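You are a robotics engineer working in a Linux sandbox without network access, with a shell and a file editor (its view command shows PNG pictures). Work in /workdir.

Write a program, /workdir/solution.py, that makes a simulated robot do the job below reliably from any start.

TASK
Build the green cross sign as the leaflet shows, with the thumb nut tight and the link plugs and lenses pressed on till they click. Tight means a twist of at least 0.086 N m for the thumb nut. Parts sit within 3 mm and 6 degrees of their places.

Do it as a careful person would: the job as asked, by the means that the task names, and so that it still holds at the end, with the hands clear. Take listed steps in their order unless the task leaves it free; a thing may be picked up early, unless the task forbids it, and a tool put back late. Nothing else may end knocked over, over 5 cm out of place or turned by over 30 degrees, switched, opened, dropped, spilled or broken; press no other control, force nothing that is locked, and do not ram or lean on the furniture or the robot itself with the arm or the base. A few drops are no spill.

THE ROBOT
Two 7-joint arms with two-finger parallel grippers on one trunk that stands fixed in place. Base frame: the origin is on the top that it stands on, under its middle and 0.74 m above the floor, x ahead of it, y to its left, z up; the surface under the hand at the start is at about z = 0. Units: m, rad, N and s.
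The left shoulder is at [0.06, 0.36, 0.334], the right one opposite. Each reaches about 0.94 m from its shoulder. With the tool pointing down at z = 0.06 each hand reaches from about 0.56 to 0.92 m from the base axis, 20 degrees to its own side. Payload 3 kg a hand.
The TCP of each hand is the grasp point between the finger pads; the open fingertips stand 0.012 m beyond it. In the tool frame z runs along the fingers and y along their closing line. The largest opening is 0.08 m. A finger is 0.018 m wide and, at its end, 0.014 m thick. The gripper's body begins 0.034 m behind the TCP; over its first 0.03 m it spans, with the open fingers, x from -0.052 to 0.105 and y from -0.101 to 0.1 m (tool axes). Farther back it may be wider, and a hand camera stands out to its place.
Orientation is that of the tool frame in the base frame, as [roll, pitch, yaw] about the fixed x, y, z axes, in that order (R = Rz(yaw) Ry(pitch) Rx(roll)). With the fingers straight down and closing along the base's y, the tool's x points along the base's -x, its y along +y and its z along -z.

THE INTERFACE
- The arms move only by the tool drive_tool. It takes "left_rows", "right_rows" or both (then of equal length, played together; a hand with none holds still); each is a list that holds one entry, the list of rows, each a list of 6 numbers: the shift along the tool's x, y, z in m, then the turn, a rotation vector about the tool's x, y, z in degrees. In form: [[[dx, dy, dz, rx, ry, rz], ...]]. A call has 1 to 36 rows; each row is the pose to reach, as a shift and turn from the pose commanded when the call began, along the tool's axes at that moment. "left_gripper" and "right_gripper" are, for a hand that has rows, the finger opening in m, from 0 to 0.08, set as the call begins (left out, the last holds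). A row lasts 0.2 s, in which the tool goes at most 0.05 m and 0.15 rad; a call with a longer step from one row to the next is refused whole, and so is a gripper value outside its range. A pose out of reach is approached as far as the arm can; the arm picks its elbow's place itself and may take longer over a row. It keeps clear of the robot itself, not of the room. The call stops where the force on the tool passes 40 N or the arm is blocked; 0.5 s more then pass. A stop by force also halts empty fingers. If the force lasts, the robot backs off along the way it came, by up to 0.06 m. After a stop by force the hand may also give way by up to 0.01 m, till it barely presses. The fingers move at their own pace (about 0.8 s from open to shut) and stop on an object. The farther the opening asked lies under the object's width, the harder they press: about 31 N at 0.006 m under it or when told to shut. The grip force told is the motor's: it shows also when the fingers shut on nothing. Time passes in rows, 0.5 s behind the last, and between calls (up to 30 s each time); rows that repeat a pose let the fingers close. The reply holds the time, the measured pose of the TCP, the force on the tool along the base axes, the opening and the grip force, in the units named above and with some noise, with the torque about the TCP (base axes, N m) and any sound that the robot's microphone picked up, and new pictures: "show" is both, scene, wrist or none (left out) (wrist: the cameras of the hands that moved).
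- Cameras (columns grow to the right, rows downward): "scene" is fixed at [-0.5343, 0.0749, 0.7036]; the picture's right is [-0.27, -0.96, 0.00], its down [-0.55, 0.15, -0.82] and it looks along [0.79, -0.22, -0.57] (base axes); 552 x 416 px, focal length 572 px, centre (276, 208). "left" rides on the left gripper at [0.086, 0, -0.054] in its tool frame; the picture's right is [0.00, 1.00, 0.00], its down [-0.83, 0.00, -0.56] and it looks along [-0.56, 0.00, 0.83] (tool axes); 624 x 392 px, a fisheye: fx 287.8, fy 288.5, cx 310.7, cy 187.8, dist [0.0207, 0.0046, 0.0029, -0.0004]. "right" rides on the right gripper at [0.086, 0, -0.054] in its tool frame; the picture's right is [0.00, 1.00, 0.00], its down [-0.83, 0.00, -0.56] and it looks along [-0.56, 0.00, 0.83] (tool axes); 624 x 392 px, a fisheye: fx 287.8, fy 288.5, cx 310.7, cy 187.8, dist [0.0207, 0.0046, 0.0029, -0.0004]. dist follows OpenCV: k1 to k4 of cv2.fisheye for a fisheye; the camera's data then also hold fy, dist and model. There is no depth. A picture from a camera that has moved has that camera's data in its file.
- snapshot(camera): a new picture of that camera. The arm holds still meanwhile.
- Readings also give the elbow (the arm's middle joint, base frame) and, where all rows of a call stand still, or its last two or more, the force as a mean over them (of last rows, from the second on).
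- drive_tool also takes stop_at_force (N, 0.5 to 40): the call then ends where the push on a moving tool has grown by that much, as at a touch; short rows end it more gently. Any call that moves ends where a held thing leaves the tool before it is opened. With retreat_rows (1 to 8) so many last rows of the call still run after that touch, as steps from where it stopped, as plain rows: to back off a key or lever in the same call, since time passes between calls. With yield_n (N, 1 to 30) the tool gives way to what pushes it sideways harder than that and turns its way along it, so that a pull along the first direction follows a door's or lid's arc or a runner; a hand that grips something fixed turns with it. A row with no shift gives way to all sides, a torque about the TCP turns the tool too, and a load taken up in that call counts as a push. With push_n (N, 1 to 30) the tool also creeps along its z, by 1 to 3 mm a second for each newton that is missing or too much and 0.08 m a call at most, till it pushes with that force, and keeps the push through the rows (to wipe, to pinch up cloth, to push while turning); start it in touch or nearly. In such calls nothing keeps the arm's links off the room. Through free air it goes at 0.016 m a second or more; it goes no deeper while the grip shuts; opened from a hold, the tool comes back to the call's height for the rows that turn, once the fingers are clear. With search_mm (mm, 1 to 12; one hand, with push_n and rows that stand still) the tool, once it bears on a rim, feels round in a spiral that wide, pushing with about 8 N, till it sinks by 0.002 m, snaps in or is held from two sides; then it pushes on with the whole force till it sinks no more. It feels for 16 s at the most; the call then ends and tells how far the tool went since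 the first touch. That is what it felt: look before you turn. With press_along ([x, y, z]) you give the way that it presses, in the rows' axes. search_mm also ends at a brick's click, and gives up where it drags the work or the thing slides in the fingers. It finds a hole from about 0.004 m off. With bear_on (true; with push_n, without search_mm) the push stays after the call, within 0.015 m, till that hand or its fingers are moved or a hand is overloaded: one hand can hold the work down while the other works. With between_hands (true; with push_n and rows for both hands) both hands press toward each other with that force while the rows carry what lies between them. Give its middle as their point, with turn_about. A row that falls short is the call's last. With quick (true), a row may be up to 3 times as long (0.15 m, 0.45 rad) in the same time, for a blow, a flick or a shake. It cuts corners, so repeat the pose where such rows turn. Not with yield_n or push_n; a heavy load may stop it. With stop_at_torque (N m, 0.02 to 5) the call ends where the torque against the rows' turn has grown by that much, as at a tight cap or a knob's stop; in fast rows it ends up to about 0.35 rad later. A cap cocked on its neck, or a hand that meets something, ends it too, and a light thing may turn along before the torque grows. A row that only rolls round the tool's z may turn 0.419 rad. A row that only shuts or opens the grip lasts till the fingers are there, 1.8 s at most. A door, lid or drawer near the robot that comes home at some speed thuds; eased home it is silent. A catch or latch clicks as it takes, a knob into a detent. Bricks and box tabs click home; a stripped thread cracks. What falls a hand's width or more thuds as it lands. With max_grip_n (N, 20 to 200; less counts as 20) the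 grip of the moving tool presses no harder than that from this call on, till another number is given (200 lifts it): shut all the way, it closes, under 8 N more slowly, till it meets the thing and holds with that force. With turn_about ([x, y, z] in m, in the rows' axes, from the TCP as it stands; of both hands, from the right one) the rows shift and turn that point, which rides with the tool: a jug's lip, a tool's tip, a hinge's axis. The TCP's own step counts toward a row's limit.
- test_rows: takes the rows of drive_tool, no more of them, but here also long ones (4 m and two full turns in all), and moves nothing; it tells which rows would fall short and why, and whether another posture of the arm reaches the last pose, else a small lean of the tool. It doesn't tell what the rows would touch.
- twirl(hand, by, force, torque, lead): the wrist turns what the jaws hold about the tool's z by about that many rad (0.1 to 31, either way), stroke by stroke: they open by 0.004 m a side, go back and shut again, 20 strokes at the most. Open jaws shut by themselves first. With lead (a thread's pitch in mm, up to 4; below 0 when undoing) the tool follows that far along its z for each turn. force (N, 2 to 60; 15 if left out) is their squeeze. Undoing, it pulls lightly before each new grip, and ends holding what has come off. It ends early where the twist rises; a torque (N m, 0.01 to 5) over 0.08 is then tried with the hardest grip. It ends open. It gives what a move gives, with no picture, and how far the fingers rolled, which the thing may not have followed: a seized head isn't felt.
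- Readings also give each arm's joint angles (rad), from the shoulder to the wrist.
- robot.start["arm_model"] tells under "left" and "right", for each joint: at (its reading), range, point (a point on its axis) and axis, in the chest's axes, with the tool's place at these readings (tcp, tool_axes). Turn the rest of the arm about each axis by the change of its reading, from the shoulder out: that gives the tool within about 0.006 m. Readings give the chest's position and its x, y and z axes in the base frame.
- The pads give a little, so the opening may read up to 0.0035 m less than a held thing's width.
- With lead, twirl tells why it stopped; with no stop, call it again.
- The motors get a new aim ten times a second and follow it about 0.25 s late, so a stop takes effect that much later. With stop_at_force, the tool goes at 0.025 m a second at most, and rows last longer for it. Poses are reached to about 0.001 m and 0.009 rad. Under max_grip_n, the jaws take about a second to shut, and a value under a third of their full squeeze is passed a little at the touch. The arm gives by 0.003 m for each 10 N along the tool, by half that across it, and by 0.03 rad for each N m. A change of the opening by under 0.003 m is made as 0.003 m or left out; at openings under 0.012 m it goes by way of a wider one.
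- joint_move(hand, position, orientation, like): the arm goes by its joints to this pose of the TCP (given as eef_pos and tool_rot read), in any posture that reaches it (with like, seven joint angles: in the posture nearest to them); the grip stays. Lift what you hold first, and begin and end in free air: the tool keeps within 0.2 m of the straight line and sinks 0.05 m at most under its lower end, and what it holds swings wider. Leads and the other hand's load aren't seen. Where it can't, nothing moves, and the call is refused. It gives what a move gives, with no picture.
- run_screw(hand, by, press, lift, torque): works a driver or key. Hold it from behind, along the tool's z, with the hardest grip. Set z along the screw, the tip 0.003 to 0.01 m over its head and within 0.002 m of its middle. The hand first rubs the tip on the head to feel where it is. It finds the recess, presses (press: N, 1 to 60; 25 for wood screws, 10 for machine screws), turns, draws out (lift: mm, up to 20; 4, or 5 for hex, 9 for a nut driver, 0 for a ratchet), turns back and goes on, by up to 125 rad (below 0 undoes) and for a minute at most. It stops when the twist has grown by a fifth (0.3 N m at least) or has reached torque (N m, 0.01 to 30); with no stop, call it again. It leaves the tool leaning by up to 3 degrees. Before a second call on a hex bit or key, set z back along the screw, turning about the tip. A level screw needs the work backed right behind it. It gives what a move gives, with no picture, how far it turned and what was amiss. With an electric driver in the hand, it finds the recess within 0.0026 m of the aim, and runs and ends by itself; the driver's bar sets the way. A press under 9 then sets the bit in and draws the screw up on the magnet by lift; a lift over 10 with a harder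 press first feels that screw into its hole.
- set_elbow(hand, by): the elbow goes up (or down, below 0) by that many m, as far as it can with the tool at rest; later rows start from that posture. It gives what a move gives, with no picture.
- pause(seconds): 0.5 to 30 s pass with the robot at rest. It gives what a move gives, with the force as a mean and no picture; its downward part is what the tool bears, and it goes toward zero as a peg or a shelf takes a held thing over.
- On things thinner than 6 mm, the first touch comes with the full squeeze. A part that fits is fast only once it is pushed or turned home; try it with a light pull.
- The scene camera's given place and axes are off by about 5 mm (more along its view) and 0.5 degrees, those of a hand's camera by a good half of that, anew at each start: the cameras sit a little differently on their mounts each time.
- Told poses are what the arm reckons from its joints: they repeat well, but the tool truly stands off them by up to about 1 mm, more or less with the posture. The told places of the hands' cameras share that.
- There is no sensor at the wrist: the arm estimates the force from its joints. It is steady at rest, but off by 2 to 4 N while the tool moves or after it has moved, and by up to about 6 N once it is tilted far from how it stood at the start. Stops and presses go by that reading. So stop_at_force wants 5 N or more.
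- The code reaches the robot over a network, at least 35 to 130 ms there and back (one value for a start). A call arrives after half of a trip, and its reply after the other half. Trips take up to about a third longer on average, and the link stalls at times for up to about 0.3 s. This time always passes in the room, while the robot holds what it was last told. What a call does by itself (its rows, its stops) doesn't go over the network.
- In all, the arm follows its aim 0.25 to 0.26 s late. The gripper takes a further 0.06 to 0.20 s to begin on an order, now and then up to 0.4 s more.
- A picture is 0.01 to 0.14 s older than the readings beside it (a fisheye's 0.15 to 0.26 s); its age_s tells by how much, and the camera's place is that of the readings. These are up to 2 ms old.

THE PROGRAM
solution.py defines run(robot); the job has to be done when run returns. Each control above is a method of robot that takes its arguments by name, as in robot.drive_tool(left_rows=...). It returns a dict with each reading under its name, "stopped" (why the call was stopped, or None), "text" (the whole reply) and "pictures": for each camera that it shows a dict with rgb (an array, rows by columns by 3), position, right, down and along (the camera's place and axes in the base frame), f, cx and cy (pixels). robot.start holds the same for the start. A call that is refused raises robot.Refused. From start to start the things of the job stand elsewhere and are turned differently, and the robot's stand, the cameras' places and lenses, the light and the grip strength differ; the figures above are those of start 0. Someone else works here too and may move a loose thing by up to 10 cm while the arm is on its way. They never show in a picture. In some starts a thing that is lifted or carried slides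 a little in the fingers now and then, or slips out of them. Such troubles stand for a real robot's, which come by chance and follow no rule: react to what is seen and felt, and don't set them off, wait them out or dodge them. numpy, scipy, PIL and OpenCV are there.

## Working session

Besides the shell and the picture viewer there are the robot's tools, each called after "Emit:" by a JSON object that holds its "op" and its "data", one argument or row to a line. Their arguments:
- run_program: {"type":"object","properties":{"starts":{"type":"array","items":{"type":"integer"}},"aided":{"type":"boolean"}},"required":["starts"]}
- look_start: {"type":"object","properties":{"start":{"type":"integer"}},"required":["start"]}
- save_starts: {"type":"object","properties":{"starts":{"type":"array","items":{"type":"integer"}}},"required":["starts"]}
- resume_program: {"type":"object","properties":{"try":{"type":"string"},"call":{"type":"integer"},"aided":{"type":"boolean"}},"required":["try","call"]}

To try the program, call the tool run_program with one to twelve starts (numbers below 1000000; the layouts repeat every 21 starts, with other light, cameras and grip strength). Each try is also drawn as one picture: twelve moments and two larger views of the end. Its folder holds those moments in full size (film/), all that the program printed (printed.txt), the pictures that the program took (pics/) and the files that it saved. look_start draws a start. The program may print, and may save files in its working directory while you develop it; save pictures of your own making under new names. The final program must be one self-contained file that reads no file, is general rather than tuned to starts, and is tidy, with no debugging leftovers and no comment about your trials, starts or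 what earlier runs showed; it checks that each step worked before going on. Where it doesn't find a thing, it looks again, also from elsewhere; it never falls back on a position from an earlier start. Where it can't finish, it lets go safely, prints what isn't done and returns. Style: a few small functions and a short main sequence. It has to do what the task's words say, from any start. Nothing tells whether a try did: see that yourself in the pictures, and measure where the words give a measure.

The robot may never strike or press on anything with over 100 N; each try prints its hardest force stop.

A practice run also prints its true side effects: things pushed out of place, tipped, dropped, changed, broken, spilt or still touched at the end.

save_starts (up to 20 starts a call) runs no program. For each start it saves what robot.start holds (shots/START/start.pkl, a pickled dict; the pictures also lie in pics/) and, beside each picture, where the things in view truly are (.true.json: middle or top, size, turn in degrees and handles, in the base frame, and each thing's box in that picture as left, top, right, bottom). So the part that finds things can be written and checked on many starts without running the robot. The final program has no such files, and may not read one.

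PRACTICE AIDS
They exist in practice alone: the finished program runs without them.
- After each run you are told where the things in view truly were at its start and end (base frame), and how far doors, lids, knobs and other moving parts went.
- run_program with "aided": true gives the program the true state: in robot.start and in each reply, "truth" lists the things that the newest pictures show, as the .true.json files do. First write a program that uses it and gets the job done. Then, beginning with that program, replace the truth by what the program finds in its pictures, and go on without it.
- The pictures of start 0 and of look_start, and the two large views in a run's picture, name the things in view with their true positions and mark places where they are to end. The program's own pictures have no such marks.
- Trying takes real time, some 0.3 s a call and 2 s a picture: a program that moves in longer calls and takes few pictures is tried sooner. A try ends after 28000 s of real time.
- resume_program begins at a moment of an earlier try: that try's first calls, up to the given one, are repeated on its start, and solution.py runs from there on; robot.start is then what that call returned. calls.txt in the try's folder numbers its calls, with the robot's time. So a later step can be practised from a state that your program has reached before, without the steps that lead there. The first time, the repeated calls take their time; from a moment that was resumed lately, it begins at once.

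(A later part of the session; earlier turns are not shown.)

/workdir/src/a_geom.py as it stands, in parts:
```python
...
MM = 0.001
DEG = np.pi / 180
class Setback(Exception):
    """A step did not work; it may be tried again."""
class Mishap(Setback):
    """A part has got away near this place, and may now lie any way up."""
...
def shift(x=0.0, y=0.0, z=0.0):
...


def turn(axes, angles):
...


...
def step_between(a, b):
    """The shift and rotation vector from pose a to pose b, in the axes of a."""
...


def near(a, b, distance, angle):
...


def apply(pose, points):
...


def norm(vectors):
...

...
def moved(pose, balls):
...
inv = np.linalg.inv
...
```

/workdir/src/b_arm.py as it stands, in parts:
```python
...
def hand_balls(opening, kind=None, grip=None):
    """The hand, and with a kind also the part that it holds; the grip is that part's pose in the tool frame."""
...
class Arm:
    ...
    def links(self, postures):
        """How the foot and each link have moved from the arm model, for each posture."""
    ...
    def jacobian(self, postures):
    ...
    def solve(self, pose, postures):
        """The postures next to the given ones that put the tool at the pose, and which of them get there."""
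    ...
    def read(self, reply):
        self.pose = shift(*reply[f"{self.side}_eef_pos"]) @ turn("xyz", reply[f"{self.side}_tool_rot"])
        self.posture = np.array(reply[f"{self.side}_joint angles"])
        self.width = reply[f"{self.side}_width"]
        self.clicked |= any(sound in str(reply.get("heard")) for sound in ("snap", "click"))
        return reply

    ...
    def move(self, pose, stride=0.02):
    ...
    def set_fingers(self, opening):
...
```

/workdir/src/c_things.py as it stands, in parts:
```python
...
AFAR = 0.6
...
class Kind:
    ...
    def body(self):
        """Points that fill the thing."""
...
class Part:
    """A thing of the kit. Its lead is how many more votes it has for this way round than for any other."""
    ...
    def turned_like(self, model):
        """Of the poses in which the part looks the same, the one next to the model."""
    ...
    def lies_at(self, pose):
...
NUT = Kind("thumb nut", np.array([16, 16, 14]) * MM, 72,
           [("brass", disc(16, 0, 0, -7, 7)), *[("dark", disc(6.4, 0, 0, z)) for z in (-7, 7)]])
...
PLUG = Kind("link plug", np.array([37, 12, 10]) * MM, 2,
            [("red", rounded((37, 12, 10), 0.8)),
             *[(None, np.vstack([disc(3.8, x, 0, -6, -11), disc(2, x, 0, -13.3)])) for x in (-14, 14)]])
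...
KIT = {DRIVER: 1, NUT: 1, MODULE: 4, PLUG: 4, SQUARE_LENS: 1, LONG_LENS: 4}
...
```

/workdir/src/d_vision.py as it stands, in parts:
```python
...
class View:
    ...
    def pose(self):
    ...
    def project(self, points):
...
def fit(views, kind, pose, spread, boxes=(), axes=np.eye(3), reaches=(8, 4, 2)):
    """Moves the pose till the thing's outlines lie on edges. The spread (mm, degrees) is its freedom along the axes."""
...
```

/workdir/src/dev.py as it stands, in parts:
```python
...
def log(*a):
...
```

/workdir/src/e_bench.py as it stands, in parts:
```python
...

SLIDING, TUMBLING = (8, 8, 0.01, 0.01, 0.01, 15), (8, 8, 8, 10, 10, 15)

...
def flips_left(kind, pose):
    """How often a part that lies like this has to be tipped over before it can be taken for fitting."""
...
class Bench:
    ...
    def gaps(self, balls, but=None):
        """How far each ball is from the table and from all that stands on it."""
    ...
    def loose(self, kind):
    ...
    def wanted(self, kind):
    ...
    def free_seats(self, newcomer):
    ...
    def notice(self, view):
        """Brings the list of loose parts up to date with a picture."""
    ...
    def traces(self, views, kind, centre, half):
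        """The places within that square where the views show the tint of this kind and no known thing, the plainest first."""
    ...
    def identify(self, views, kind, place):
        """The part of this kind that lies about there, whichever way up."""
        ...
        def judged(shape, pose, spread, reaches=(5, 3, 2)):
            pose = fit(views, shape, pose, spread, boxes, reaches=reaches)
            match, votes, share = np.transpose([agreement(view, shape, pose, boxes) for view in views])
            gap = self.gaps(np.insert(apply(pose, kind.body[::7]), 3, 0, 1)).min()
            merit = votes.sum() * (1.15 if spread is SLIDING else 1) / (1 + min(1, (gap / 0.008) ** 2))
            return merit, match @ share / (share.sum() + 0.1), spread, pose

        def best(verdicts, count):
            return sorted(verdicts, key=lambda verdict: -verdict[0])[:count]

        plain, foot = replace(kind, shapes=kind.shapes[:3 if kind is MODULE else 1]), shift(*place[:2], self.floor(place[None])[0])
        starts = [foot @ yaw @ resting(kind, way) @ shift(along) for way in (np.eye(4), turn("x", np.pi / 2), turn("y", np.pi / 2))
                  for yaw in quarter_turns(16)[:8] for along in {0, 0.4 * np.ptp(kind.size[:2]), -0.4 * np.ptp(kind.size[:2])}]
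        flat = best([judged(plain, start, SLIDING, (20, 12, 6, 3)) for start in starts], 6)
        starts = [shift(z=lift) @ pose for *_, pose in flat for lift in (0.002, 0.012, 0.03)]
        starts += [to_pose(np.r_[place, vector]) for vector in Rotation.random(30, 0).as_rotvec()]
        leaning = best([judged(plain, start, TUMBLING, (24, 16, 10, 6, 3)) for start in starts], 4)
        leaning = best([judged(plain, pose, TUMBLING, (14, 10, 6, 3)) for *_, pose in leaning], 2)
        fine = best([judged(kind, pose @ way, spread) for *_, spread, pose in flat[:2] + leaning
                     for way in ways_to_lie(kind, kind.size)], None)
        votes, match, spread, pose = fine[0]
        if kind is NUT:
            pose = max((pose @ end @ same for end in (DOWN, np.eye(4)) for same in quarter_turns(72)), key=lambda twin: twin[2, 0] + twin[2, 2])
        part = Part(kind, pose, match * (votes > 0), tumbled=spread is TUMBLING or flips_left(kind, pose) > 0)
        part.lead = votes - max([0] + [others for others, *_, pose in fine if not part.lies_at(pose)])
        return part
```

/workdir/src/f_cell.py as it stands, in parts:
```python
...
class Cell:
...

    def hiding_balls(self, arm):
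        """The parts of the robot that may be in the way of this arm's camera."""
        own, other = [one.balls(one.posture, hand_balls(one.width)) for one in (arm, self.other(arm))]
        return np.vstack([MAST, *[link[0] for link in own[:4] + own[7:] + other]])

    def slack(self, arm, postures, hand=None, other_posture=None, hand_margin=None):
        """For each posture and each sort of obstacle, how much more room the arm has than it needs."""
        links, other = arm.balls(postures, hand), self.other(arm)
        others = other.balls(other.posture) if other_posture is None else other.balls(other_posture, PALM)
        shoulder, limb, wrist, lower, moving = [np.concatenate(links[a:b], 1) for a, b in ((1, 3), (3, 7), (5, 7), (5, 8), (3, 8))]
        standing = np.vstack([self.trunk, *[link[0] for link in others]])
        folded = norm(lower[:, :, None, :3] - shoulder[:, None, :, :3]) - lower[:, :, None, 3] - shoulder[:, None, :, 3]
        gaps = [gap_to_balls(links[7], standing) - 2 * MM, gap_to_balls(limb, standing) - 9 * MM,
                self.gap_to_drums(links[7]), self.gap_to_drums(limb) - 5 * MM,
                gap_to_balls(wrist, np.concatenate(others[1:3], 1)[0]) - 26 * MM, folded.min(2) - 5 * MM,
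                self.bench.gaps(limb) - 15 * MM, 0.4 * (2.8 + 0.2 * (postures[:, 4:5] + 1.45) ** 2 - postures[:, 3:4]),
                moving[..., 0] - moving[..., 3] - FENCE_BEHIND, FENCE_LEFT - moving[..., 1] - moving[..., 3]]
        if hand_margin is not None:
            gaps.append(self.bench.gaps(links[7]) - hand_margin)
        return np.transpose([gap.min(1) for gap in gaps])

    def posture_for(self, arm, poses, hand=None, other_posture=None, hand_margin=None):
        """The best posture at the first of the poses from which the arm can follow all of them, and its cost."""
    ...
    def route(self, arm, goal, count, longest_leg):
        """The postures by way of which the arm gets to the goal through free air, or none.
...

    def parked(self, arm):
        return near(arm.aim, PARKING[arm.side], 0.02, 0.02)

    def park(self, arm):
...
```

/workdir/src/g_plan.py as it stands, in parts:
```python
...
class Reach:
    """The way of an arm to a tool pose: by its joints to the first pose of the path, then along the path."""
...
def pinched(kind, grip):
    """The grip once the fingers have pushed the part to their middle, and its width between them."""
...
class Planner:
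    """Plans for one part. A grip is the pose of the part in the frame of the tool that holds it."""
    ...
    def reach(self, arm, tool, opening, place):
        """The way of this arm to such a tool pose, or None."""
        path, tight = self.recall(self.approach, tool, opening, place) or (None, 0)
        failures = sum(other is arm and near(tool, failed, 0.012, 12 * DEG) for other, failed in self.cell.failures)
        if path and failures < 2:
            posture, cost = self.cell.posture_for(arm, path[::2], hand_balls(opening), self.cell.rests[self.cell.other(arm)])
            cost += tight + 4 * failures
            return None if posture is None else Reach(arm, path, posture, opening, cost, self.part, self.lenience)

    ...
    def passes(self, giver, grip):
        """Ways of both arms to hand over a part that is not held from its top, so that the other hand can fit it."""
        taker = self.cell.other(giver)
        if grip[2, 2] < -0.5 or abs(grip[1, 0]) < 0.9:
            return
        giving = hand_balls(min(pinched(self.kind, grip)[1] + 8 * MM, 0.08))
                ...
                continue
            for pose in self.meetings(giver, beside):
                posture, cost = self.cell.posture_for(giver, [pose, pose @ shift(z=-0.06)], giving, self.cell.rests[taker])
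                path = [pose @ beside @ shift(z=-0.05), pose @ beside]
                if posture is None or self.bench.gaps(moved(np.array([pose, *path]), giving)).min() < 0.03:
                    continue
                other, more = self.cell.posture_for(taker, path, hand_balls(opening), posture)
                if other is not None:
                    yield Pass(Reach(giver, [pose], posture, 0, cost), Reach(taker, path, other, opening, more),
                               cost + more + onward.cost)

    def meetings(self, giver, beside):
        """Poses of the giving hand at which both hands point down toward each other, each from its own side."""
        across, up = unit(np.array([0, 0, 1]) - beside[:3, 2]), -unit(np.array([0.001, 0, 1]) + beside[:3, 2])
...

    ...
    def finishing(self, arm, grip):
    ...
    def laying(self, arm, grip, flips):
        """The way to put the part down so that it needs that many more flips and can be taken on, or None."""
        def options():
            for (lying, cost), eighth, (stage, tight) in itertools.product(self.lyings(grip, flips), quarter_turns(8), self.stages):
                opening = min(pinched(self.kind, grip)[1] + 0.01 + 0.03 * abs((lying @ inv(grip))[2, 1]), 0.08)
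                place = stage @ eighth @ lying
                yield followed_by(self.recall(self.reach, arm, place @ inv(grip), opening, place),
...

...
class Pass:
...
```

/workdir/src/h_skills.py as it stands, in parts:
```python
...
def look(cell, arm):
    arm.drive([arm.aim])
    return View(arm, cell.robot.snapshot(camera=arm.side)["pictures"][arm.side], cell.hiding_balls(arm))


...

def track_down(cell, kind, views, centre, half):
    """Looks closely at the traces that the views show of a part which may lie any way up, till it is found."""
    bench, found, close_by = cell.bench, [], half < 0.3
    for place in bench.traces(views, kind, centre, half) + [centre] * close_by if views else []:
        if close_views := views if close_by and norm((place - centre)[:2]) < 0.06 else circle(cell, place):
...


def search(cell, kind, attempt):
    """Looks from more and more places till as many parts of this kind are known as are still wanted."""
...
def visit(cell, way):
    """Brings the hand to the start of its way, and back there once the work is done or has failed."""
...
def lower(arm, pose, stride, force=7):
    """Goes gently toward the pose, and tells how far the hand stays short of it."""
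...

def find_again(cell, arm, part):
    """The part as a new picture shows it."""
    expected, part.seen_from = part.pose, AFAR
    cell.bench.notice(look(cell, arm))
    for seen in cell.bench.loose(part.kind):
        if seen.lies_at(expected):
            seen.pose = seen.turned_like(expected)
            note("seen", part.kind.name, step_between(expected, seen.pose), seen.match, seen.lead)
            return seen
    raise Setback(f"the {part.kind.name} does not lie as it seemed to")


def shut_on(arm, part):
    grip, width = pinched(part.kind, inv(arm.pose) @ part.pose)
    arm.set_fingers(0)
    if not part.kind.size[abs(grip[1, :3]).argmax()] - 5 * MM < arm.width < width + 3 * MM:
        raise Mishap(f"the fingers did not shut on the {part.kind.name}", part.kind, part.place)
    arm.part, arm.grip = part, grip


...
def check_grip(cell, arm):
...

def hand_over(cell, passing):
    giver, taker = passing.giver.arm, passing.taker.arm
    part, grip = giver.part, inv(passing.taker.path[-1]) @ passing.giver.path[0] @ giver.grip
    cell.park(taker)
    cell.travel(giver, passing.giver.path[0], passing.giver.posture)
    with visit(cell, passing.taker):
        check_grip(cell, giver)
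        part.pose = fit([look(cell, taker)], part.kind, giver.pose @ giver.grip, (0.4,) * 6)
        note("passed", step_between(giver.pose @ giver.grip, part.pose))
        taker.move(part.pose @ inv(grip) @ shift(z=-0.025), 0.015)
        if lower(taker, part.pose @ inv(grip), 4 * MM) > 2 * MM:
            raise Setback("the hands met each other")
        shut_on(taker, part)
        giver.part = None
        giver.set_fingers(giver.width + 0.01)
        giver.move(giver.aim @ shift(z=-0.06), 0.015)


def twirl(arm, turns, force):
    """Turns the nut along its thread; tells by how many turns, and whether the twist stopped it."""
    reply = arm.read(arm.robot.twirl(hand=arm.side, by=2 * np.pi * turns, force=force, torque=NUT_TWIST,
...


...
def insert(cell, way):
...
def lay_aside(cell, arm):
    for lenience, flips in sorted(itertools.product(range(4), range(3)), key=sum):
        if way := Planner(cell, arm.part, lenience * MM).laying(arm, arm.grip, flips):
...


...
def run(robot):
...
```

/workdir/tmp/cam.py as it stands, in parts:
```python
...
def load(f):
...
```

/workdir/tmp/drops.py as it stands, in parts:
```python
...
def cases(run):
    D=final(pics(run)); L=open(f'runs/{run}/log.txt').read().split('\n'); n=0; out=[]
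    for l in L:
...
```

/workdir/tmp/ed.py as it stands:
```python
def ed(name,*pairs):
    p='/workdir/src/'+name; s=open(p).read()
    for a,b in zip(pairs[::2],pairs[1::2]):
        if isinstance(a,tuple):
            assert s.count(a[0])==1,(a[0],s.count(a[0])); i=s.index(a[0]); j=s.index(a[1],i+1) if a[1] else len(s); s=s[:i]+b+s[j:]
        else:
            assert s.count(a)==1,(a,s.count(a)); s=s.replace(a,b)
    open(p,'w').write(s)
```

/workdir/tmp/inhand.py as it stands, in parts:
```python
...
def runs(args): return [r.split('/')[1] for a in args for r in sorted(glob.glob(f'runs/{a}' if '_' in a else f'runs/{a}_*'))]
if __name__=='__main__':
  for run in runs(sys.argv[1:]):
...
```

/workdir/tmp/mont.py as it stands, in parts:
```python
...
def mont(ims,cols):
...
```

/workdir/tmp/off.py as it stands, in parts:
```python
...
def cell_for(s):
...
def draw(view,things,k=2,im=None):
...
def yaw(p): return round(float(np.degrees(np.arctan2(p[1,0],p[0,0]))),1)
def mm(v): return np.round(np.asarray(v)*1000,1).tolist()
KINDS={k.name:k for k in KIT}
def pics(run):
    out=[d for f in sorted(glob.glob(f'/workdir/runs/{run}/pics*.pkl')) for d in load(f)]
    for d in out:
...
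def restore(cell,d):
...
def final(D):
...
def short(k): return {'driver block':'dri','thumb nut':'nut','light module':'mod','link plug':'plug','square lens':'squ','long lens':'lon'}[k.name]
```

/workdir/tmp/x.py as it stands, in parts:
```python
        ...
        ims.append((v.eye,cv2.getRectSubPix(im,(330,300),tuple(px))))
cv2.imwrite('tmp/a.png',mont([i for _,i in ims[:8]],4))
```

```bash
cd /workdir/tmp && cat > e.py <<'E'
from ed import ed
ed('e_bench.py',
'SLIDING, TUMBLING = (8, 8, 0.01, 0.01, 0.01, 15), (8, 8, 8, 10, 10, 15)','SLIDING, TUMBLING, SEATING = (8, 8, 0.01, 0.01, 0.01, 15), (8, 8, 8, 10, 10, 15), (0.5, 0.5, 2, 0.5, 0.5, 1)',
'''            gap = self.gaps(np.insert(apply(pose, kind.body[::7]), 3, 0, 1)).min()
            merit = votes.sum() * (1.15 if spread is SLIDING else 1)''','''            gap = self.gaps(np.insert(apply(pose, kind.body[::7]), 3, 0, 1)).min() * (spread is not SEATING)
            merit = votes.sum() * (1 if spread is TUMBLING else 1.15)''',
'''        starts = [shift(z=lift) @ pose for *_, pose in flat for lift in (0.002, 0.012, 0.03)]
''','''        seated = [(SEATING, seat) for seat in self.free_seats(Part(kind, foot)) if norm(seat[:3, 3] - place) < 0.08]
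        starts = [shift(z=lift) @ pose for *_, pose in flat + seated for lift in (0.002, 0.012, 0.03)]
''',
'flat[:2] + leaning','flat[:2] + leaning + seated')
ed('f_cell.py','''    def hiding_balls(''','''    def unknown_height(self):
        """How high things may stand that are not known: parts that were moved, or lost ones that stand on end."""
        known = [part.kind for part in self.bench.parts + [arm.part for arm in self.arms if arm.part]]
        return 0.05 if all(known.count(kind) >= count for kind, count in KIT.items()) else 0.125

    def hiding_balls(''',
'''            gaps.append(self.bench.gaps(links[7]) - hand_margin)
''','''            gaps += [self.bench.gaps(links[7]) - hand_margin, 0.3 * (moving[..., 2] - moving[..., 3] - self.unknown_height())]
''',
'''    def parked(''','''    def failures_at(self, arm, tool):
        return sum(other is arm and near(tool, failed, 0.012, 12 * DEG) for other, failed in self.failures)

    def parked(''')
ed('g_plan.py',
'''        failures = sum(other is arm and near(tool, failed, 0.012, 12 * DEG) for other, failed in self.cell.failures)
        if path and failures < 2:''','''        if path and (failures := self.cell.failures_at(arm, tool)) < 2:''',
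('            for pose in self.meetings(giver','    def meetings'),'''            for pose in self.meetings(giver, beside):
                offer, path = [pose @ shift(z=-0.06), pose], [pose @ beside @ shift(z=-0.05), pose @ beside]
                posture, cost = self.cell.posture_for(giver, offer, giving, self.cell.rests[taker])
                failures = self.cell.failures_at(giver, pose)
                if posture is None or failures > 1 or self.bench.gaps(moved(np.array([pose, *path]), giving)).min() < 0.03:
                    continue
                other, more = self.cell.posture_for(taker, path, hand_balls(opening), giver.solve(pose, posture[None])[0][0])
                if other is not None:
                    yield Pass(Reach(giver, offer, posture, 0, cost), Reach(taker, path, other, opening, more),
                               cost + more + onward.cost + 4 * failures)

''')
ed('h_skills.py',
('def hand_over(','def twirl('),'''def hand_over(cell, passing):
    giver, taker = passing.giver.arm, passing.taker.arm
    part, grip = giver.part, inv(passing.taker.path[-1]) @ passing.giver.path[-1] @ giver.grip
    cell.park(taker)
    with visit(cell, passing.giver):
        giver.move(passing.giver.path[-1])
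        with visit(cell, passing.taker):
            check_grip(cell, giver)
            part.pose = fit([look(cell, taker)], part.kind, giver.pose @ giver.grip, (0.4,) * 6)
            note("passed", step_between(giver.pose @ giver.grip, part.pose))
            taker.move(part.pose @ inv(grip) @ shift(z=-0.025), 0.015)
            if lower(taker, part.pose @ inv(grip), 4 * MM) > 2 * MM:
                raise Setback("the hands met each other")
            shut_on(taker, part)
            giver.part = None
            giver.set_fingers(giver.width + 0.01)
            giver.move(passing.giver.path[0], 0.015)


''',
'[centre] * close_by if views else []','[centre] if views else []')
E
python3 e.py; cat > td.py <<'E'
from inhand import *
import re,os
def note(*a): pass
def cases(run):
    L=open(f'runs/{run}/log.txt').read().split('\n'); n=0; out=[]; D=None
    for l in L:
        if l.startswith('# '): n=int(l.split()[1])
        if l.startswith('>> DROP') or l.startswith('>> SETBACK') and re.search('slipped|not shut|met something|did not sit|not sit right',l):
            D=D or final(pics(run)); k=[k for k in KIT if k.name in l][0]
            G=list(itertools.takewhile(lambda d:'circle' in d['tag'] and 'track_down' not in d['tag'],[d for d in D if d['n']>n]))
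            if G: out.append((k,G,[d for d in D if d['n']>n][:12]))
    return out
def work(run):
    c=cell_for(int(run.split('start')[1])); out=[]; old=[]
    for k,G,N in cases(run):
        if os.environ.get('K',short(k))!=short(k): continue
        V=[restore(c,d) for d in G]; v=restore(c,G[0]); b=c.bench; t0=time.time(); P=v.arm.pose
        p=P[:3,3]-P[:3,0]*.25*P[2,3]; p[2]=.06
        if run.startswith('017'):
            T=[x for d in G for x in d['truth'] if x['name'] in KINDS]
            b.parts=[q for q in b.parts if all(norm(q.place-o.place)>.04 for o in old) and any(x['name']==q.kind.name and norm(q.place-x['centre'])<.02 for x in T)]+old
        T=[t for d in G for t in d['truth'] if t['name']==k.name and all(norm(q.place-t['centre'])>.015 for q in b.parts if q.kind is k)]
        if not T: continue
        t=min(T,key=lambda t:norm((t['centre']-p)[:2])); C=np.array(t['centre'])
        tr=b.traces(V,k,p,.25)+[p]; E=[norm((x-C)[:2]) for x in tr]; i=int(np.argmin(E)) if min(E)<.04 else -1
        f=b.identify(V,k,tr[i] if i>=0 else C); old.append(f)
        P=f.pose@shift(z=-.0045*(k is PLUG)); tilt=np.degrees(np.arccos(np.clip(P[2,2],-1,1)))
        v=min(V,key=lambda v:norm(v.project(C[None])[0]-v.centre)); z=150/(1.7*max(k.size)/norm(C-v.eye)*288+10)
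        im=cv2.getRectSubPix(draw(v,[(k,f.pose)],z),(150,150),tuple(map(float,(v.project(C[None])[0]+.5)*z)))
        ok=i>=0 and f.match>.42 and norm(P[:3,3]-C)<.004 and (abs(tilt-t['tilt'])<7 or k is NUT and abs(180-tilt-t['tilt'])<7); cv2.putText(im,f"{run[1:3]}_{run[9:]}/{G[0]['n']}",(1,10),0,.4,(0,255,255),1)
        out.append((ok,f"{short(k)} {run[1:3]}_{run[9:]}/{G[0]['n']} tr{i}/{len(tr)} d{norm((C-p)[:2])*100:.0f} v{len(V)} e{norm(P[:3,3]-C)*1e3:.0f} t{tilt:.0f}/{t['tilt']} m{f.match:.2f} l{f.lead:.0f} {time.time()-t0:.0f}s",im))
    return out
if __name__=='__main__':
    from multiprocessing import Pool
    R=sorted(sum(Pool(2).map(work,runs(sys.argv[1:]),1),[]),key=lambda r:r[1])
    print(sum(r[0] for r in R),len(R),*[s+' BAD'*(not ok) for ok,s,_ in R if not ok or 'ALL' in os.environ],sep="\n")
    if not all(r[0] for r in R): cv2.imwrite('tmp/a.png',mont([i for ok,_,i in R if not ok],8))
E
cd .. && time ALL=1 OMP_NUM_THREADS=1 python3 tmp/td.py 021 023 025
```

```text
41
43
dri 21_14/62 tr3/4 d0 v4 e1 t0/0 m0.64 l84 5s
dri 21_6/59 tr0/3 d6 v4 e1 t162/162 m0.71 l32 5s
dri 23_11/66 tr0/3 d2 v4 e1 t0/0 m0.67 l61 5s
lon 23_6/657 tr0/2 d5 v4 e1 t0/0 m0.80 l10 4s
lon 25_3/653 tr0/2 d10 v4 e1 t170/169 m0.54 l12 4s
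lon 25_3/919 tr0/2 d1 v4 e0 t90/90 m0.67 l10 5s
lon 25_8/741 tr0/2 d9 v3 e1 t90/90 m0.69 l9 3s
lon 25_8/847 tr0/2 d2 v4 e1 t0/0 m0.84 l15 4s
lon 25_9/928 tr0/2 d3 v4 e1 t0/0 m0.80 l14 4s
lon 25_9/964 tr0/2 d1 v4 e0 t0/0 m0.83 l7 4s
mod 21_11/193 tr3/4 d0 v4 e1 t0/0 m0.40 l93 15s BAD
mod 25_10/228 tr0/4 d2 v4 e0 t0/0 m0.83 l108 10s
mod 25_11/158 tr3/4 d0 v4 e1 t0/0 m0.40 l101 15s BAD
mod 25_18/164 tr3/4 d0 v4 e1 t0/0 m0.88 l132 12s
mod 25_9/241 tr3/4 d2 v2 e1 t0/0 m0.82 l46 5s
nut 21_8/97 tr0/2 d5 v4 e1 t0/0 m0.93 l0 3s
nut 23_8/124 tr0/1 d0 v4 e1 t0/0 m0.79 l1 4s
nut 23_8/147 tr0/1 d0 v4 e1 t0/0 m0.78 l1 4s
nut 23_8/171 tr0/1 d0 v4 e1 t0/0 m0.80 l1 4s
nut 23_8/194 tr0/1 d0 v4 e1 t0/0 m0.78 l1 4s
nut 23_8/217 tr0/1 d0 v4 e1 t0/0 m0.76 l0 4s
nut 23_8/240 tr0/1 d0 v4 e1 t0/0 m0.75 l1 4s
nut 23_8/263 tr0/1 d0 v4 e1 t0/0 m0.77 l1 4s
nut 23_8/288 tr0/1 d0 v4 e1 t0/0 m0.80 l1 4s
nut 23_8/311 tr0/1 d0 v4 e1 t0/0 m0.79 l0 4s
nut 23_8/334 tr0/1 d0 v4 e1 t0/0 m0.78 l1 4s
nut 23_9/124 tr0/1 d0 v4 e1 t0/0 m0.80 l0 4s
nut 23_9/147 tr0/1 d0 v4 e1 t0/0 m0.81 l3 4s
nut 23_9/171 tr0/1 d0 v4 e1 t0/0 m0.76 l0 4s
nut 23_9/194 tr0/1 d0 v4 e1 t1/0 m0.81 l0 4s
nut 23_9/218 tr0/1 d0 v4 e1 t0/0 m0.79 l0 4s
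nut 23_9/241 tr0/1 d0 v4 e1 t0/0 m0.79 l0 4s
nut 23_9/264 tr0/1 d0 v4 e1 t0/0 m0.78 l0 4s
nut 23_9/288 tr0/1 d1 v4 e1 t0/0 m0.78 l2 4s
plug 21_18/282 tr0/2 d4 v4 e1 t90/90 m0.65 l19 3s
plug 21_18/358 tr0/4 d1 v4 e1 t90/90 m0.87 l36 4s
plug 21_18/412 tr0/4 d9 v4 e1 t90/90 m0.63 l20 4s
plug 21_18/526 tr0/3 d4 v4 e1 t90/90 m0.57 l9 4s
plug 21_8/300 tr0/4 d3 v4 e1 t90/90 m0.74 l23 3s
plug 23_4/439 tr0/2 d1 v3 e2 t90/90 m0.74 l14 3s
plug 25_18/559 tr0/2 d5 v4 e1 t90/90 m0.74 l25 4s
plug 25_9/336 tr0/4 d6 v4 e1 t90/90 m0.67 l7 4s
plug 25_9/402 tr0/4 d4 v4 e0 t90/90 m0.80 l23 4s
real	2m3.083s
user	3m44.879s
sys	0m1.425s
```

```bash
cd /workdir && cat > tmp/tl.py <<'E'
from off import *
# tl.py RUN from to kindshort : timeline of notes and truth vs mine near the tool
run,a,b,K=sys.argv[1],int(sys.argv[2]),int(sys.argv[3]),sys.argv[4]
k=[k for k in KIT if short(k)==K][0]
D={d['n']:d for f in sorted(glob.glob(f'/workdir/runs/{run}/pics*.pkl')) for d in load(f)}
def up(P): i=abs(P[2,:3]).argmax(); return f"{'-+'[int(P[2,i]>0)]}{'xyz'[i]}{np.degrees(np.arccos(min(1,abs(P[2,i])))):.0f}"
for i,l in enumerate(open(f'runs/{run}/log.txt').read().split('\n')[a-1:b],a):
    if l.startswith('>>'): print('   ',i,l[3:130].replace(k.name,'').replace(', ',' '))
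    elif 'snapshot' in l:
        d=D[int(l.split()[1])]; s=d['cam']; S=d['state']; P=shift(*S[s+'_eef_pos'])@turn('xyz',S[s+'_tool_rot']); _,p,g=d['mine']['arms'][s]
        M=[q['pose'] for q in d['mine']['parts'] if q['kind']==k.name and not q['fitted']]+([P@g] if p else [])
        I=lambda v:np.round(np.array(v)*1e3).astype(int).tolist()
        print(d['n'],d['tag'][-1][:6],s[0],I(P[:3,3]),f't{np.degrees(np.arccos(min(1,-P[2,2]))):.0f}','T',*[(*I(t['centre']),int(t['yaw']),t['tilt']) for t in d['truth'] or [] if t['name']==k.name and norm((t['centre']-P[:3,3])[:2])<.08],'M',*[(*I(m[:3,3]),round(yaw(m)),up(m)) for m in M if norm((m-P)[:2,3])<.08])
E
OMP_NUM_THREADS=1 python3 tmp/tl.py 025_start3 783 860 lon | tr -d "',"; echo ...; OMP_NUM_THREADS=1 python3 tmp/tl.py 025_start3 945 1200 lon | tr -d "'," | grep -v "pick_u\|seen"
```

```text
674 look_f r [504 -392 170] t0 T (519 -434 25 33 169) M
    784 found  [0.5186 -0.4344 0.0244] [0.0139 0.2119 -0.9772] 0.5605 3.05 True
679 find_a r [452 -463 88] t42 T (519 -434 25 33 169) M (519 -434 24 33 -z12)
    790 seen  [2.5 0.7 0.2 -0.0 -0.2 1.1] 0.3854 3.05
684 pick_u r [490 -449 42] t42 T (519 -434 25 33 169) M (521 -434 25 32 -z12)
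688 check_ r [454 -461 88] t42 T (483 -445 72 33 169) M (486 -446 71 32 -z12)
    800 grip  [-52.4 -0.0 42.4 -115.1 0.7 -138.3] [0.54 0.0]
693 check_ r [305 -7 116] t50 T (293 6 83 88 89) M (293 5 83 148 +x0)
    806 grip  [0.1 0.0 -0.2 -0.0 -0.5 0.1] [0.63 0.0]
    809 laid 0.0009 1
705 find_a r [244 54 136] t26 T (262 37 42 134 90) M (262 36 42 93 +x0)
    820 seen  [-0.0 1.1 1.3 -0.3 -0.0 0.0] 0.3854 3.05
710 pick_u r [261 38 80] t26 T (262 37 42 45 90) M (262 37 42 111 +x0)
714 check_ r [244 55 136] t26 T (245 54 98 34 90) M (245 54 98 111 +x0)
    830 grip  [0.6 -0.0 -0.6 -0.0 -0.3 0.0] [0.76 0.0]
720 check_ r [394 -441 67] t58 T (421 -414 61 45 7) M (420 -414 62 -135 +z7)
    837 grip  [0.3 -0.0 0.8 -0.0 -0.2 0.0] [0.78 0.0]
    840 laid 0.0002 0
731 find_a r [453 -381 123] t0 T (456 -379 21 46 0) M (453 -381 21 -135 +z0)
    850 SETBACK the  does not lie as it seemed to
740 find_a r [455 -380 123] t0 T (456 -379 21 46 0) M (456 -380 21 46 +z0)
    860 seen  [0.8 0.1 0.0 0.0 0.0 -0.0] 0.7767 7.65
...
814 find_a r [551 -351 121] t14 T (579 -341 21 39 0) M (578 -342 21 39 +z0)
823 check_ r [551 -351 121] t14 T (591 -338 105 21 4) M (577 -333 107 40 +z0)
    960 grip  [-10.1 10.7 2.0 3.5 3.7 18.3] [0.73 0.0]
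828 check_ r [461 -378 89] t91 T (472 -365 47 86 91) M (478 -370 47 174 -x0)
    966 grip  [-0.4 -0.5 -0.2 -0.3 0.4 -0.5] [0.64 0.0]
    969 laid 0.0007 1
838 find_a r [483 -352 129] t40 T (503 -320 42 -133 90) M (510 -325 42 -87 -x0)
    978 SETBACK the  does not lie as it seemed to
841 look_f r [483 -351 250] t40 T (503 -320 42 -133 90) M
847 look_f r [660 -300 250] t15 T M
851 find_a r [509 -310 124] t20 T (503 -320 42 -133 90) M (502 -319 21 47 +z0)
    992 SETBACK the  does not lie as it seemed to
856 look_f r [510 -311 250] t20 T (503 -320 42 -133 90) M
861 look_f l [500 200 330] t15 T M
866 look_f r [660 -300 330] t15 T M
870 look_f r [420 -520 330] t15 T M
876 find_a r [511 -312 123] t20 T (503 -320 42 -133 90) M (519 -304 21 -135 +z0)
    1018 SETBACK the  does not lie as it seemed to
880 look_f r [511 -312 250] t20 T (503 -320 42 -133 90) M
886 look_f l [250 130 250] t15 T M
892 look_f r [660 -300 250] t15 T M
896 look_f r [420 -520 250] t15 T M
899 look_f r [280 -560 250] t15 T M
905 look_f r [200 -60 250] t15 T M
908 look_f r [420 -150 250] t15 T (408 -222 38 -45 0) (408 -123 38 45 0) M
912 find_a r [524 -340 124] t20 T (503 -320 42 -133 90) M (517 -331 21 130 +z0)
    1060 SETBACK the fingers met something on their way to the 
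919 look_f r [469 -332 170] t0 T (503 -320 42 -134 90) M
922 look_f r [511 -375 170] t0 T (503 -320 42 -134 90) M
925 look_f r [554 -333 170] t0 T (503 -320 42 -134 90) M
928 look_f r [511 -290 170] t0 T (503 -320 42 -134 90) M
    1073 found  [0.5029 -0.3201 0.042] [-1.0 0.0 0.0] 0.6707 17.02 True
933 find_a r [472 -353 121] t50 T (503 -320 42 -134 90) M (503 -320 42 -98 -x0)
942 check_ r [472 -352 121] t50 T (474 -350 83 130 90) M (474 -350 83 -99 -x0)
    1089 grip  [0.2 0.0 0.1 0.0 -0.3 -0.0] [0.52 0.0]
    1090 SETBACK the right arm finds no free way to [ 0.2  -0.13  0.09]
954 check_ r [197 -126 86] t33 T (170 -99 78 135 7) M (170 -99 78 135 +z7)
    1103 grip  [0.3 -0.0 0.2 0.0 -0.7 -0.0] [0.51 0.0]
    1104 SETBACK there is less room round the  than it seemed
    1105 SETBACK the right arm finds no free way to [ 0.24 -0.29  0.12]
961 check_ r [477 -292 121] t51 T (480 -295 82 -24 91) M (480 -295 83 43 -x0)
    1113 grip  [-0.5 0.0 0.0 0.0 0.4 0.0] [0.48 0.0]
    1116 laid 0.0004 1
977 find_a l [484 -299 136] t26 T (510 -325 42 135 90) M (510 -325 42 -87 -x0)
986 check_ l [484 -299 136] t26 T (493 -308 98 -147 90) M (493 -308 98 120 -x0)
    1141 grip  [0.0 -0.0 -0.0 -0.0 -0.1 -0.0] [0.65 0.0]
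990 check_ l [203 -131 94] t50 T (179 -107 72 135 14) M (179 -107 72 135 +z14)
    1146 grip  [0.3 -0.0 0.4 -0.0 -0.4 0.0] [0.66 0.0]
    1149 laid 0.0006 0
1000 find_a l [149 -78 123] t0 T (142 -70 21 135 0) M (149 -77 21 135 +z0)
    1158 SETBACK the  does not lie as it seemed to
1005 find_a l [142 -70 123] t0 T (142 -70 21 135 0) M (142 -70 21 135 +z0)
    1165 SETBACK there is less room round the  than it seemed
1010 find_a l [164 -92 123] t0 T (142 -70 21 135 0) M (142 -70 21 135 +z0)
1019 check_ l [164 -93 123] t0 T (141 -70 108 135 0) M (142 -70 108 135 +z0)
    1181 grip  [-0.1 -0.0 -0.2 0.0 -0.2 -0.1] [0.75 0.0]
1022 check_ l [149 -110 123] t0 T (149 -78 108 90 0) M (149 -78 108 90 +z0)
    1185 grip  [-0.5 0.0 0.5 -0.0 0.3 0.0] [0.79 0.0]
    1188 laid 0.001 0
1031 find_a l [149 -78 123] t0 T (149 -79 21 91 0) M (149 -77 21 90 +z0)
```

```bash
cd /workdir && python3 - <<'E'
import re,glob,collections,numpy as np
S=collections.defaultdict(list)
for f in sorted(glob.glob('runs/02[135]_*/log.txt')):
    for i,l in enumerate(open(f),1):
        if m:=re.match(r'>> seen ([a-z ]+) \[.*\] ([\d.]+) ([\d.]+)',l): S[m[1]].append((float(m[2]),float(m[3]),f[6:8]+'_'+f.split('/')[1][9:]+':'+str(i)))
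for k,v in S.items(): v.sort(); print(k,len(v),np.percentile([x[0] for x in v],[5,25,50]).round(2),[(round(a,2),c) for a,b,c in v[:5]], 'lead',sorted(round(b) for a,b,c in v)[:8])
E
python3 tmp/lg.py 025_start3 1054 1060 | cut -c1-330;  python3 tmp/lg.py 025_start3 949 957 | cut -c1-230; python3 tmp/lg.py 025_start18 706 714 q | cut -c1-330
```

```text
driver block 36 [0.65 0.69 0.71] [(0.45, '21_14:180'), (0.65, '25_8:54'), (0.65, '25_9:52'), (0.66, '23_11:84'), (0.66, '23_9:52')] lead [0, 0, 0, 0, 0, 0, 0, 0]
thumb nut 71 [0.76 0.78 0.8 ] [(0.7, '23_9:211'), (0.72, '23_9:346'), (0.75, '23_9:109'), (0.76, '23_8:183'), (0.76, '23_8:289')] lead [0, 0, 0, 0, 0, 0, 0, 0]
light module 106 [0.74 0.81 0.82] [(0.72, '25_18:301'), (0.72, '21_18:215'), (0.73, '25_9:266'), (0.73, '25_19:252'), (0.73, '25_17:250')] lead [72, 73, 81, 87, 87, 88, 90, 90]
link plug 202 [0.71 0.77 0.81] [(0.59, '25_18:499'), (0.66, '25_17:379'), (0.67, '25_3:572'), (0.68, '25_17:592'), (0.69, '21_17:290')] lead [1, 1, 1, 1, 1, 2, 2, 2]
square lens 20 [0.63 0.73 0.75] [(0.56, '25_8:707'), (0.64, '25_9:873'), (0.66, '25_8:696'), (0.7, '25_19:686'), (0.72, '25_17:702')] lead [0, 0, 0, 0, 0, 0, 0, 0]
long lens 84 [0.56 0.75 0.82] [(0.39, '25_3:790'), (0.39, '25_3:820'), (0.5, '25_8:913'), (0.53, '25_3:1055'), (0.56, '25_3:1079')] lead [0, 1, 2, 3, 3, 3, 4, 4]
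  snap 912
>> seen long lens [1.8 5.4 0 0 0 7.0] 0.532 4.2
# 913 1593.2 {right: [0.0017 -0.0052 0.0306 2.3802 0 -6.5395 7] stop_at_force: 7} -> [0.5119 -0.3336 0.095] F [0.4 0.8 -0.6] w 0.0694 0.0  cpu0.1
# 914 1596.4 {right: [-0.0195 0 0.0536 0 0 0 15] stop_at_force: 7} -> [0.5122 -0.334 0.0513] F [0.3 0.5 0.3] w 0.0694 0.0 stopped in row 13 (right hand): the force on the tool passed its limit at 40 N (the readings are from after the stop) stops so far: 1 the hardest at 40 N 
# 915 1597.6 {right: [0.0151 0.0001 -0.0414 0 0 0 3]} -> [0.5125 -0.3341 0.0957] F [0.2 -0.7 -0.3] w 0.0694 0.1 stops so far: 1 the hardest at 40 N 
# 916 1598.5 {right: [0.0003 0.0004 -0.0299 0.1168 0.0038 -0.0702 2]} -> [0.5196 -0.3403 0.1236] F [1.2 -0.1 -0.6] w 0.0694 0.1 stops so far: 1 the hardest at 40 N 
>> SETBACK the fingers met something on their way to the long lens
  snap 814
>> seen long lens [0.6 0.2 0 0 0 0.1] 0.7603 15.4
# 815 1417.3 {right: [-0.0005 0.0003 0.0299 -0.0002 -0.0325 -0.1306 6] stop_at_force: 7} -> [0.5527 -0.3582 0.092] F [0.1 -0.7 0.8] w 0.08 0.2  cpu0.2
# 816 1420.9 {right: [0 0.0138 0.0553 0 0 0 15] stop_at_force: 7} -> [0.5527 -0.3584 0.0353] F [0.2 0.9 0.5] w 0.08 0.0  
# 817 1422.6 {right: [still 1] right_gripper: 0.0} -> [0.5535 -0.3582 0.0375] F [-0.7 -0.5 5.9] w 0.0562 38.1  
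# 818 1423.4 {right: [still 1]} -> [0.5535 -0.3582 0.0375] F [-0.5 -0.7 5.9] w 0.0562 38.0  
  snap 819
# 820 1424.9 {right: [0 -0.013 -0.0534 0 0 0 4]} -> [0.5524 -0.358 0.0902] F [1.0 -0.8 0.7] w 0.0555 35.5  
# 821 1426.1 {right: [-0.0004 -0.0006 -0.0322 0.1005 -0.1501 -0.1289 3]} -> [0.5509 -0.3505 0.1215] F [-1.0 0 -0.7] w 0.0555 35.5  
# 603 1042.7 {left: [0 -0.0013 -0.0497 -1.3419 -0.0126 -0.0496 4]} -> [0.2997 0.0053 0.2058] F [0.4 -2.2 0.6] w 0.011 45.1 q [0.749 -0.211 0.133 2.782 1.972 0.625 -0.901]  
# 604 joint_move {right [0.28 -0.12 0.264] orientation: [-2.887 0.909 -1.499] like: [-1.744 0.773 1.853 2.917 -2.3 -0.184 0.881]} REFUSED it found no way there; nothing moved
# 605 1044.7 joint_move {right [0.293 -0.109 0.249] orientation: [-3.0 0.96 -1.524] like: [-1.493 0.799 1.604 2.82 -2.337 -0.21 0.855]} -> [0.2929 -0.1091 0.2492] F [2.4 -0.2 -0.6] w 0.0458 0.1 q [-1.499 0.796 1.606 2.827 -2.321 -0.206 0.834]  cpu0.8
# 606 joint_move {right [0.28 -0.12 0.264] orientation: [-2.887 0.909 -1.499] like: [-1.744 0.773 1.853 2.917 -2.3 -0.184 0.881]} REFUSED it found no way there; nothing moved
# 607 test {right: [-0.0058 0.011 -0.0191 5.2628 2.6921 -1.4196 2]} every row is in reach
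# 608 1046.0 {right: [-0.0058 0.011 -0.0191 5.2628 2.6921 -1.4196 2]} -> [0.2895 -0.1119 0.2541] F [1.5 -0.5 1.3] w 0.0458 0.0 q [-1.56 0.782 1.665 2.85 -2.306 -0.204 0.838] stopped in row 2 (right hand): the arm was blocked (arm near the robots body) stops so far: 1 
>> SETBACK the right arm finds no free way to [ 0.36 -0.63  0.55]
# 609 1047.7 joint_move {right [0.399 -0.168 0.18] orientation: [-3.011 0.652 -1.932] like: [-1.46 0.617 1.466 2.749 -2.026 0.028 0.733]} -> [0.3991 -0.1675 0.1797] F [1.0 0.4 -0.5] w 0.0458 0.0 q [-1.466 0.635 1.466 2.758 -1.995 0.047 0.691] stops so far: 1 cpu0.5
# 610 1048.8 joint_move {right [0.48 -0.283 0.126] orientation: [-2.891 0.329 -2.237] like: [-1.361 0.451 1.266 2.647 -1.746 0.26 0.628]} -> [0.4808 -0.283 0.126] F [1.5 1.2 -1.5] w 0.0458 0.1 q [-1.339 0.433 1.239 2.642 -1.747 0.23 0.635] stops so far: 1 
```

```bash
cd /workdir && cat > tmp/q4.py <<'E'
import re,glob,numpy as np
G,B=[],[]
for f in glob.glob('runs/*/log.txt'):
    for l in open(f):
        if 'REFUSED' in l and (m:=re.search(r"'like': (\[[^]]*\])",l)): B.append(eval(m[1]))
        elif m:=re.search(r" q (\[[^]]*\])",l): G.append(eval(m[1]))
G,B=np.array(G),np.array(B)
for c in np.arange(-2.8,2.9,.4):
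    g=G[abs(G[:,4]-c)<.2,3]; b=B[(abs(B[:,4]-c)<.2)&(B[:,3]>2.7),3]
    print(round(c,1),g.max() if len(g) else None,np.unique(b.round(2)).tolist()[:8])
E
python3 tmp/q4.py
```

```text
-2.8 2.878 [2.87]
-2.4 2.918 [2.75, 2.88, 2.92]
-2.0 2.859 [2.7, 2.72]
-1.6 2.817 [2.72, 2.73, 2.81, 2.82]
-1.2 2.93 [2.84, 2.86, 2.87, 2.94]
-0.8 2.918 [2.86, 2.88, 2.92]
-0.4 2.981 [2.74, 2.75, 2.76, 2.83]
-0.0 2.925 [2.74]
0.4 2.932 [2.75]
0.8 2.948 [2.71, 2.72, 2.75]
1.2 2.923 [2.77]
1.6 2.941 []
2.0 2.918 []
2.4 2.934 [2.77, 2.92]
2.8 2.625 []
```

```bash
cd /workdir/tmp && cat > e.py <<'E'
from ed import ed
ed('f_cell.py','2.8 + 0.2 * (postures[:, 4:5] + 1.45) ** 2','2.8 + 0.1 * (postures[:, 4:5] + 1.7) ** 2')
ed('g_plan.py',
'''        def options():
            for (lying''','''        askew = np.sqrt(max(0, 1 - abs(grip[1, :3]).max() ** 2)) * (self.kind is not NUT)
        opening = min(pinched(self.kind, grip)[1] + 0.01 + 0.03 * askew, 0.08)

        def options():
            for (lying''',
'''                opening = min(pinched(self.kind, grip)[1] + 0.01 + 0.03 * abs((lying @ inv(grip))[2, 1]), 0.08)
''','')
ed('e_bench.py','votes, match, spread, pose = fine[0]','votes, match, _, pose = fine[0]','tumbled=spread is TUMBLING or flips_left(kind, pose) > 0)','tumbled=True)')
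ed('h_skills.py',
('def find_again(','def shut_on('),'''def find_again(cell, arm, part):
    """The part as a new picture shows it. From so near, a poor match is not believed."""
    bench, kind, expected, part.seen_from = cell.bench, part.kind, part.pose, AFAR
    bench.notice(look(cell, arm))
    for seen in bench.loose(kind):
        if seen.credit < 0.6 and norm(seen.place - expected[:3, 3]) < 0.04:
            bench.parts.remove(seen)
        elif seen.lies_at(expected):
            seen.pose = seen.turned_like(expected)
            note("seen", part.kind.name, step_between(expected, seen.pose), seen.match, seen.lead)
            return seen
    if len(bench.loose(kind)) < bench.wanted(kind):
        raise Mishap(f"the {kind.name} is not where it was", kind, expected[:3, 3])
    raise Setback(f"the {kind.name} does not lie as it seemed to")


''',
'sorted(itertools.product(range(4), range(3)), key=sum)','sorted(itertools.product(range(4), range(3)), key=lambda pair: pair[0] + 1.5 * pair[1])')
E
python3 e.py; cat > rt.py <<'E'
from off import *
def note(*a): pass
for a in sys.argv[1:]:
    run,n=a.split(':'); D=final(pics(run)); c=cell_for(int(run.split('start')[1])); d=[d for d in D if d['n']<=int(n)][-1]; v=restore(c,d); arm=v.arm
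    P=Planner(c,arm.part,MM); w=P.finishing(arm,arm.grip) or Planner(c,arm.part).laying(arm,arm.grip,0)
    w=w.giver if isinstance(w,Pass) else w
    print(a,arm.posture.round(2),w.posture.round(2),mm(w.path[0][:3,3])); print((c.slack(arm,np.array([arm.posture,w.posture]),hand_margin=.025)*1e3).round().astype(int))
    for effort in ((100, 99), (250, 2.2), (600, 1.4)):
        t=time.time(); print(effort,[len(c.route(arm,w.posture,*effort)) for _ in range(4)],round((time.time()-t)/4,1))
    print((c.slack(arm,np.linspace(arm.posture,w.posture,30),hand_margin=.025).min(0)*1e3).round().astype(int))
E
cd ..; python3 tmp/lg.py 025_start18 1011 1014 | cut -c1-200; OMP_NUM_THREADS=1 python3 tmp/rt.py 025_start10:538 025_start3:942 025_start18:862
```

```text
# 864 1448.8 {right: [still 1]} -> [0.1705 -0.5596 0.0918] F [2.0 0.6 -0.8] w 0.0535 45.2 stops so far: 1 
  snap 865
>> grip long lens [-0.1 0 1.2 0 0.8 -0.0] [0.91 0.0]
>> SETBACK the right arm finds no free way to [ 0.25 -0.12  0.09]
025_start10:538 [-0.51  0.14  0.68  2.78  0.71  0.4  -2.42] [ 0.87 -0.22  0.03  2.77  1.96  0.59 -2.45] [300.0, -0.8, 214.4]
[[180 187 142 154 484 139  34 239 164  54   7   1]
 [172 181 201 192 328 148 100 548  88  65  65  32]]
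(100, 99) [0, 0, 0, 0] 0.7
(250, 2.2) [0, 0, 0, 0] 1.8
(600, 1.4) [4, 4, 0, 0] 3.4
[172 173 142 154 328 139  13 239  88  54 -60   1]
025_start3:942 [-0.02  0.05 -0.11  2.73  1.87  0.71  0.46] [-0.11  0.47  0.49  2.65 -2.34 -0.44  0.36] [196.9, -125.5, 86.1]
[[212 141 168 112 559  89 146 538 147 792  12  -4]
 [ 72 145  55 104 386 116 124  75 238 588  12   1]]
(100, 99) [4, 4, 0, 4] 1.5
(250, 2.2) [0, 0, 0, 0] 0.2
(600, 1.4) [0, 0, 0, 0] 0.3
[ 72 134  55 104 384  88 106  54 147 553 -66 -18]
025_start18:862 [ 0.55  0.74 -1.21  2.86  0.99  1.02 -0.75] [-0.95  0.69  1.11  2.81 -2.4   0.06 -2.28] [250.3, -123.1, 91.9]
[[ 36 105  15  79 640  16  12 266 203 737 -25 -15]
 [123 123  80  89 400  38  94  15 224 578  19   1]]
(100, 99) [0, 0, 0, 0] 1.8
(250, 2.2) [0, 0, 0, 0] 0.3
(600, 1.4) [0, 0, 0, 0] 0.4
[  -4   47  -37   21  400   16  -67   -8  122  578 -173  -59]
```

```bash
cd /workdir && cat > tmp/rb.py <<'E'
from inhand import *
import os
def note(*a): pass
def collect(run):
    D=final(pics(run)); rng=np.random.default_rng(0); out=[]
    for s in 'left','right':
        for tag in 'check_grip','find_again':
            E=[d for d in D if d['cam']==s and d['tag'][-1]==tag and 'hand_over' not in d['tag']]
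            for i in rng.permutation(max(len(E)-1,0))[:7]:
                d,e=E[i],E[i+1]; out.append((run,{**d,'truth':None},np.array(e['state'][s+'_joint angles'])))
    return out
if not os.path.exists('tmp/rb.pkl'):
    C=sum([collect(r) for r in runs(['025'])],[])
    for run,n,q in (('025_start10',538,[0.87,-0.22,0.03,2.77,1.96,0.59,-2.45]),('025_start3',942,[-0.11,0.47,0.49,2.65,-2.34,-0.44,0.36]),('025_start18',865,[-0.95,0.69,1.11,2.81,-2.4,0.06,-2.28])):
        C+=[(run,[d for d in final(pics(run)) if d['n']<=n][-1],np.array(q))]*4
    pickle.dump(C,open('tmp/rb.pkl','wb'))
C=pickle.load(open('tmp/rb.pkl','rb'))
def work(i):
    run,d,q=C[i]; c=cell_for(int(run.split('start')[1])); arm=restore(c,d).arm; c.dice=np.random.default_rng(i); t=time.time()
    for k,effort in enumerate(EFFORTS):
        if r:=c.route(arm,q,*effort): break
    Z=arm.jacobian(np.vstack([np.linspace(a,b,9) for a,b in zip(r,r[1:])]))[0][:,2,3] if r else [0]
    return k if r else 9,time.time()-t,len(r),sum(norm(a-b) for a,b in zip(r,r[1:])),max(Z),bool(arm.part)
EFFORTS=globals().get('EFFORTS',((100, 99), (250, 2.2), (600, 1.4)))
from multiprocessing import Pool
R=np.array(Pool(2).map(work,range(len(C)),4))
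print(len(R),'effort',np.bincount(R[:,0].astype(int)),'hard',R[-12:,0].astype(int),'t',R[:,1].mean().round(2),'stops',R[:,2].mean().round(2),'len',R[:,3].mean().round(2),'zmax held',np.percentile(R[R[:,5]>0,4],[50,90,100]).round(3))
E
OMP_NUM_THREADS=1 python3 tmp/rb.py
```

```text
219 effort [188  19   3   0   0   0   0   0   0   9] hard [9 9 9 9 0 0 9 0 2 1 9 9] t 0.78 stops 2.84 len 2.83 zmax held [0.107 0.191 0.284]
```

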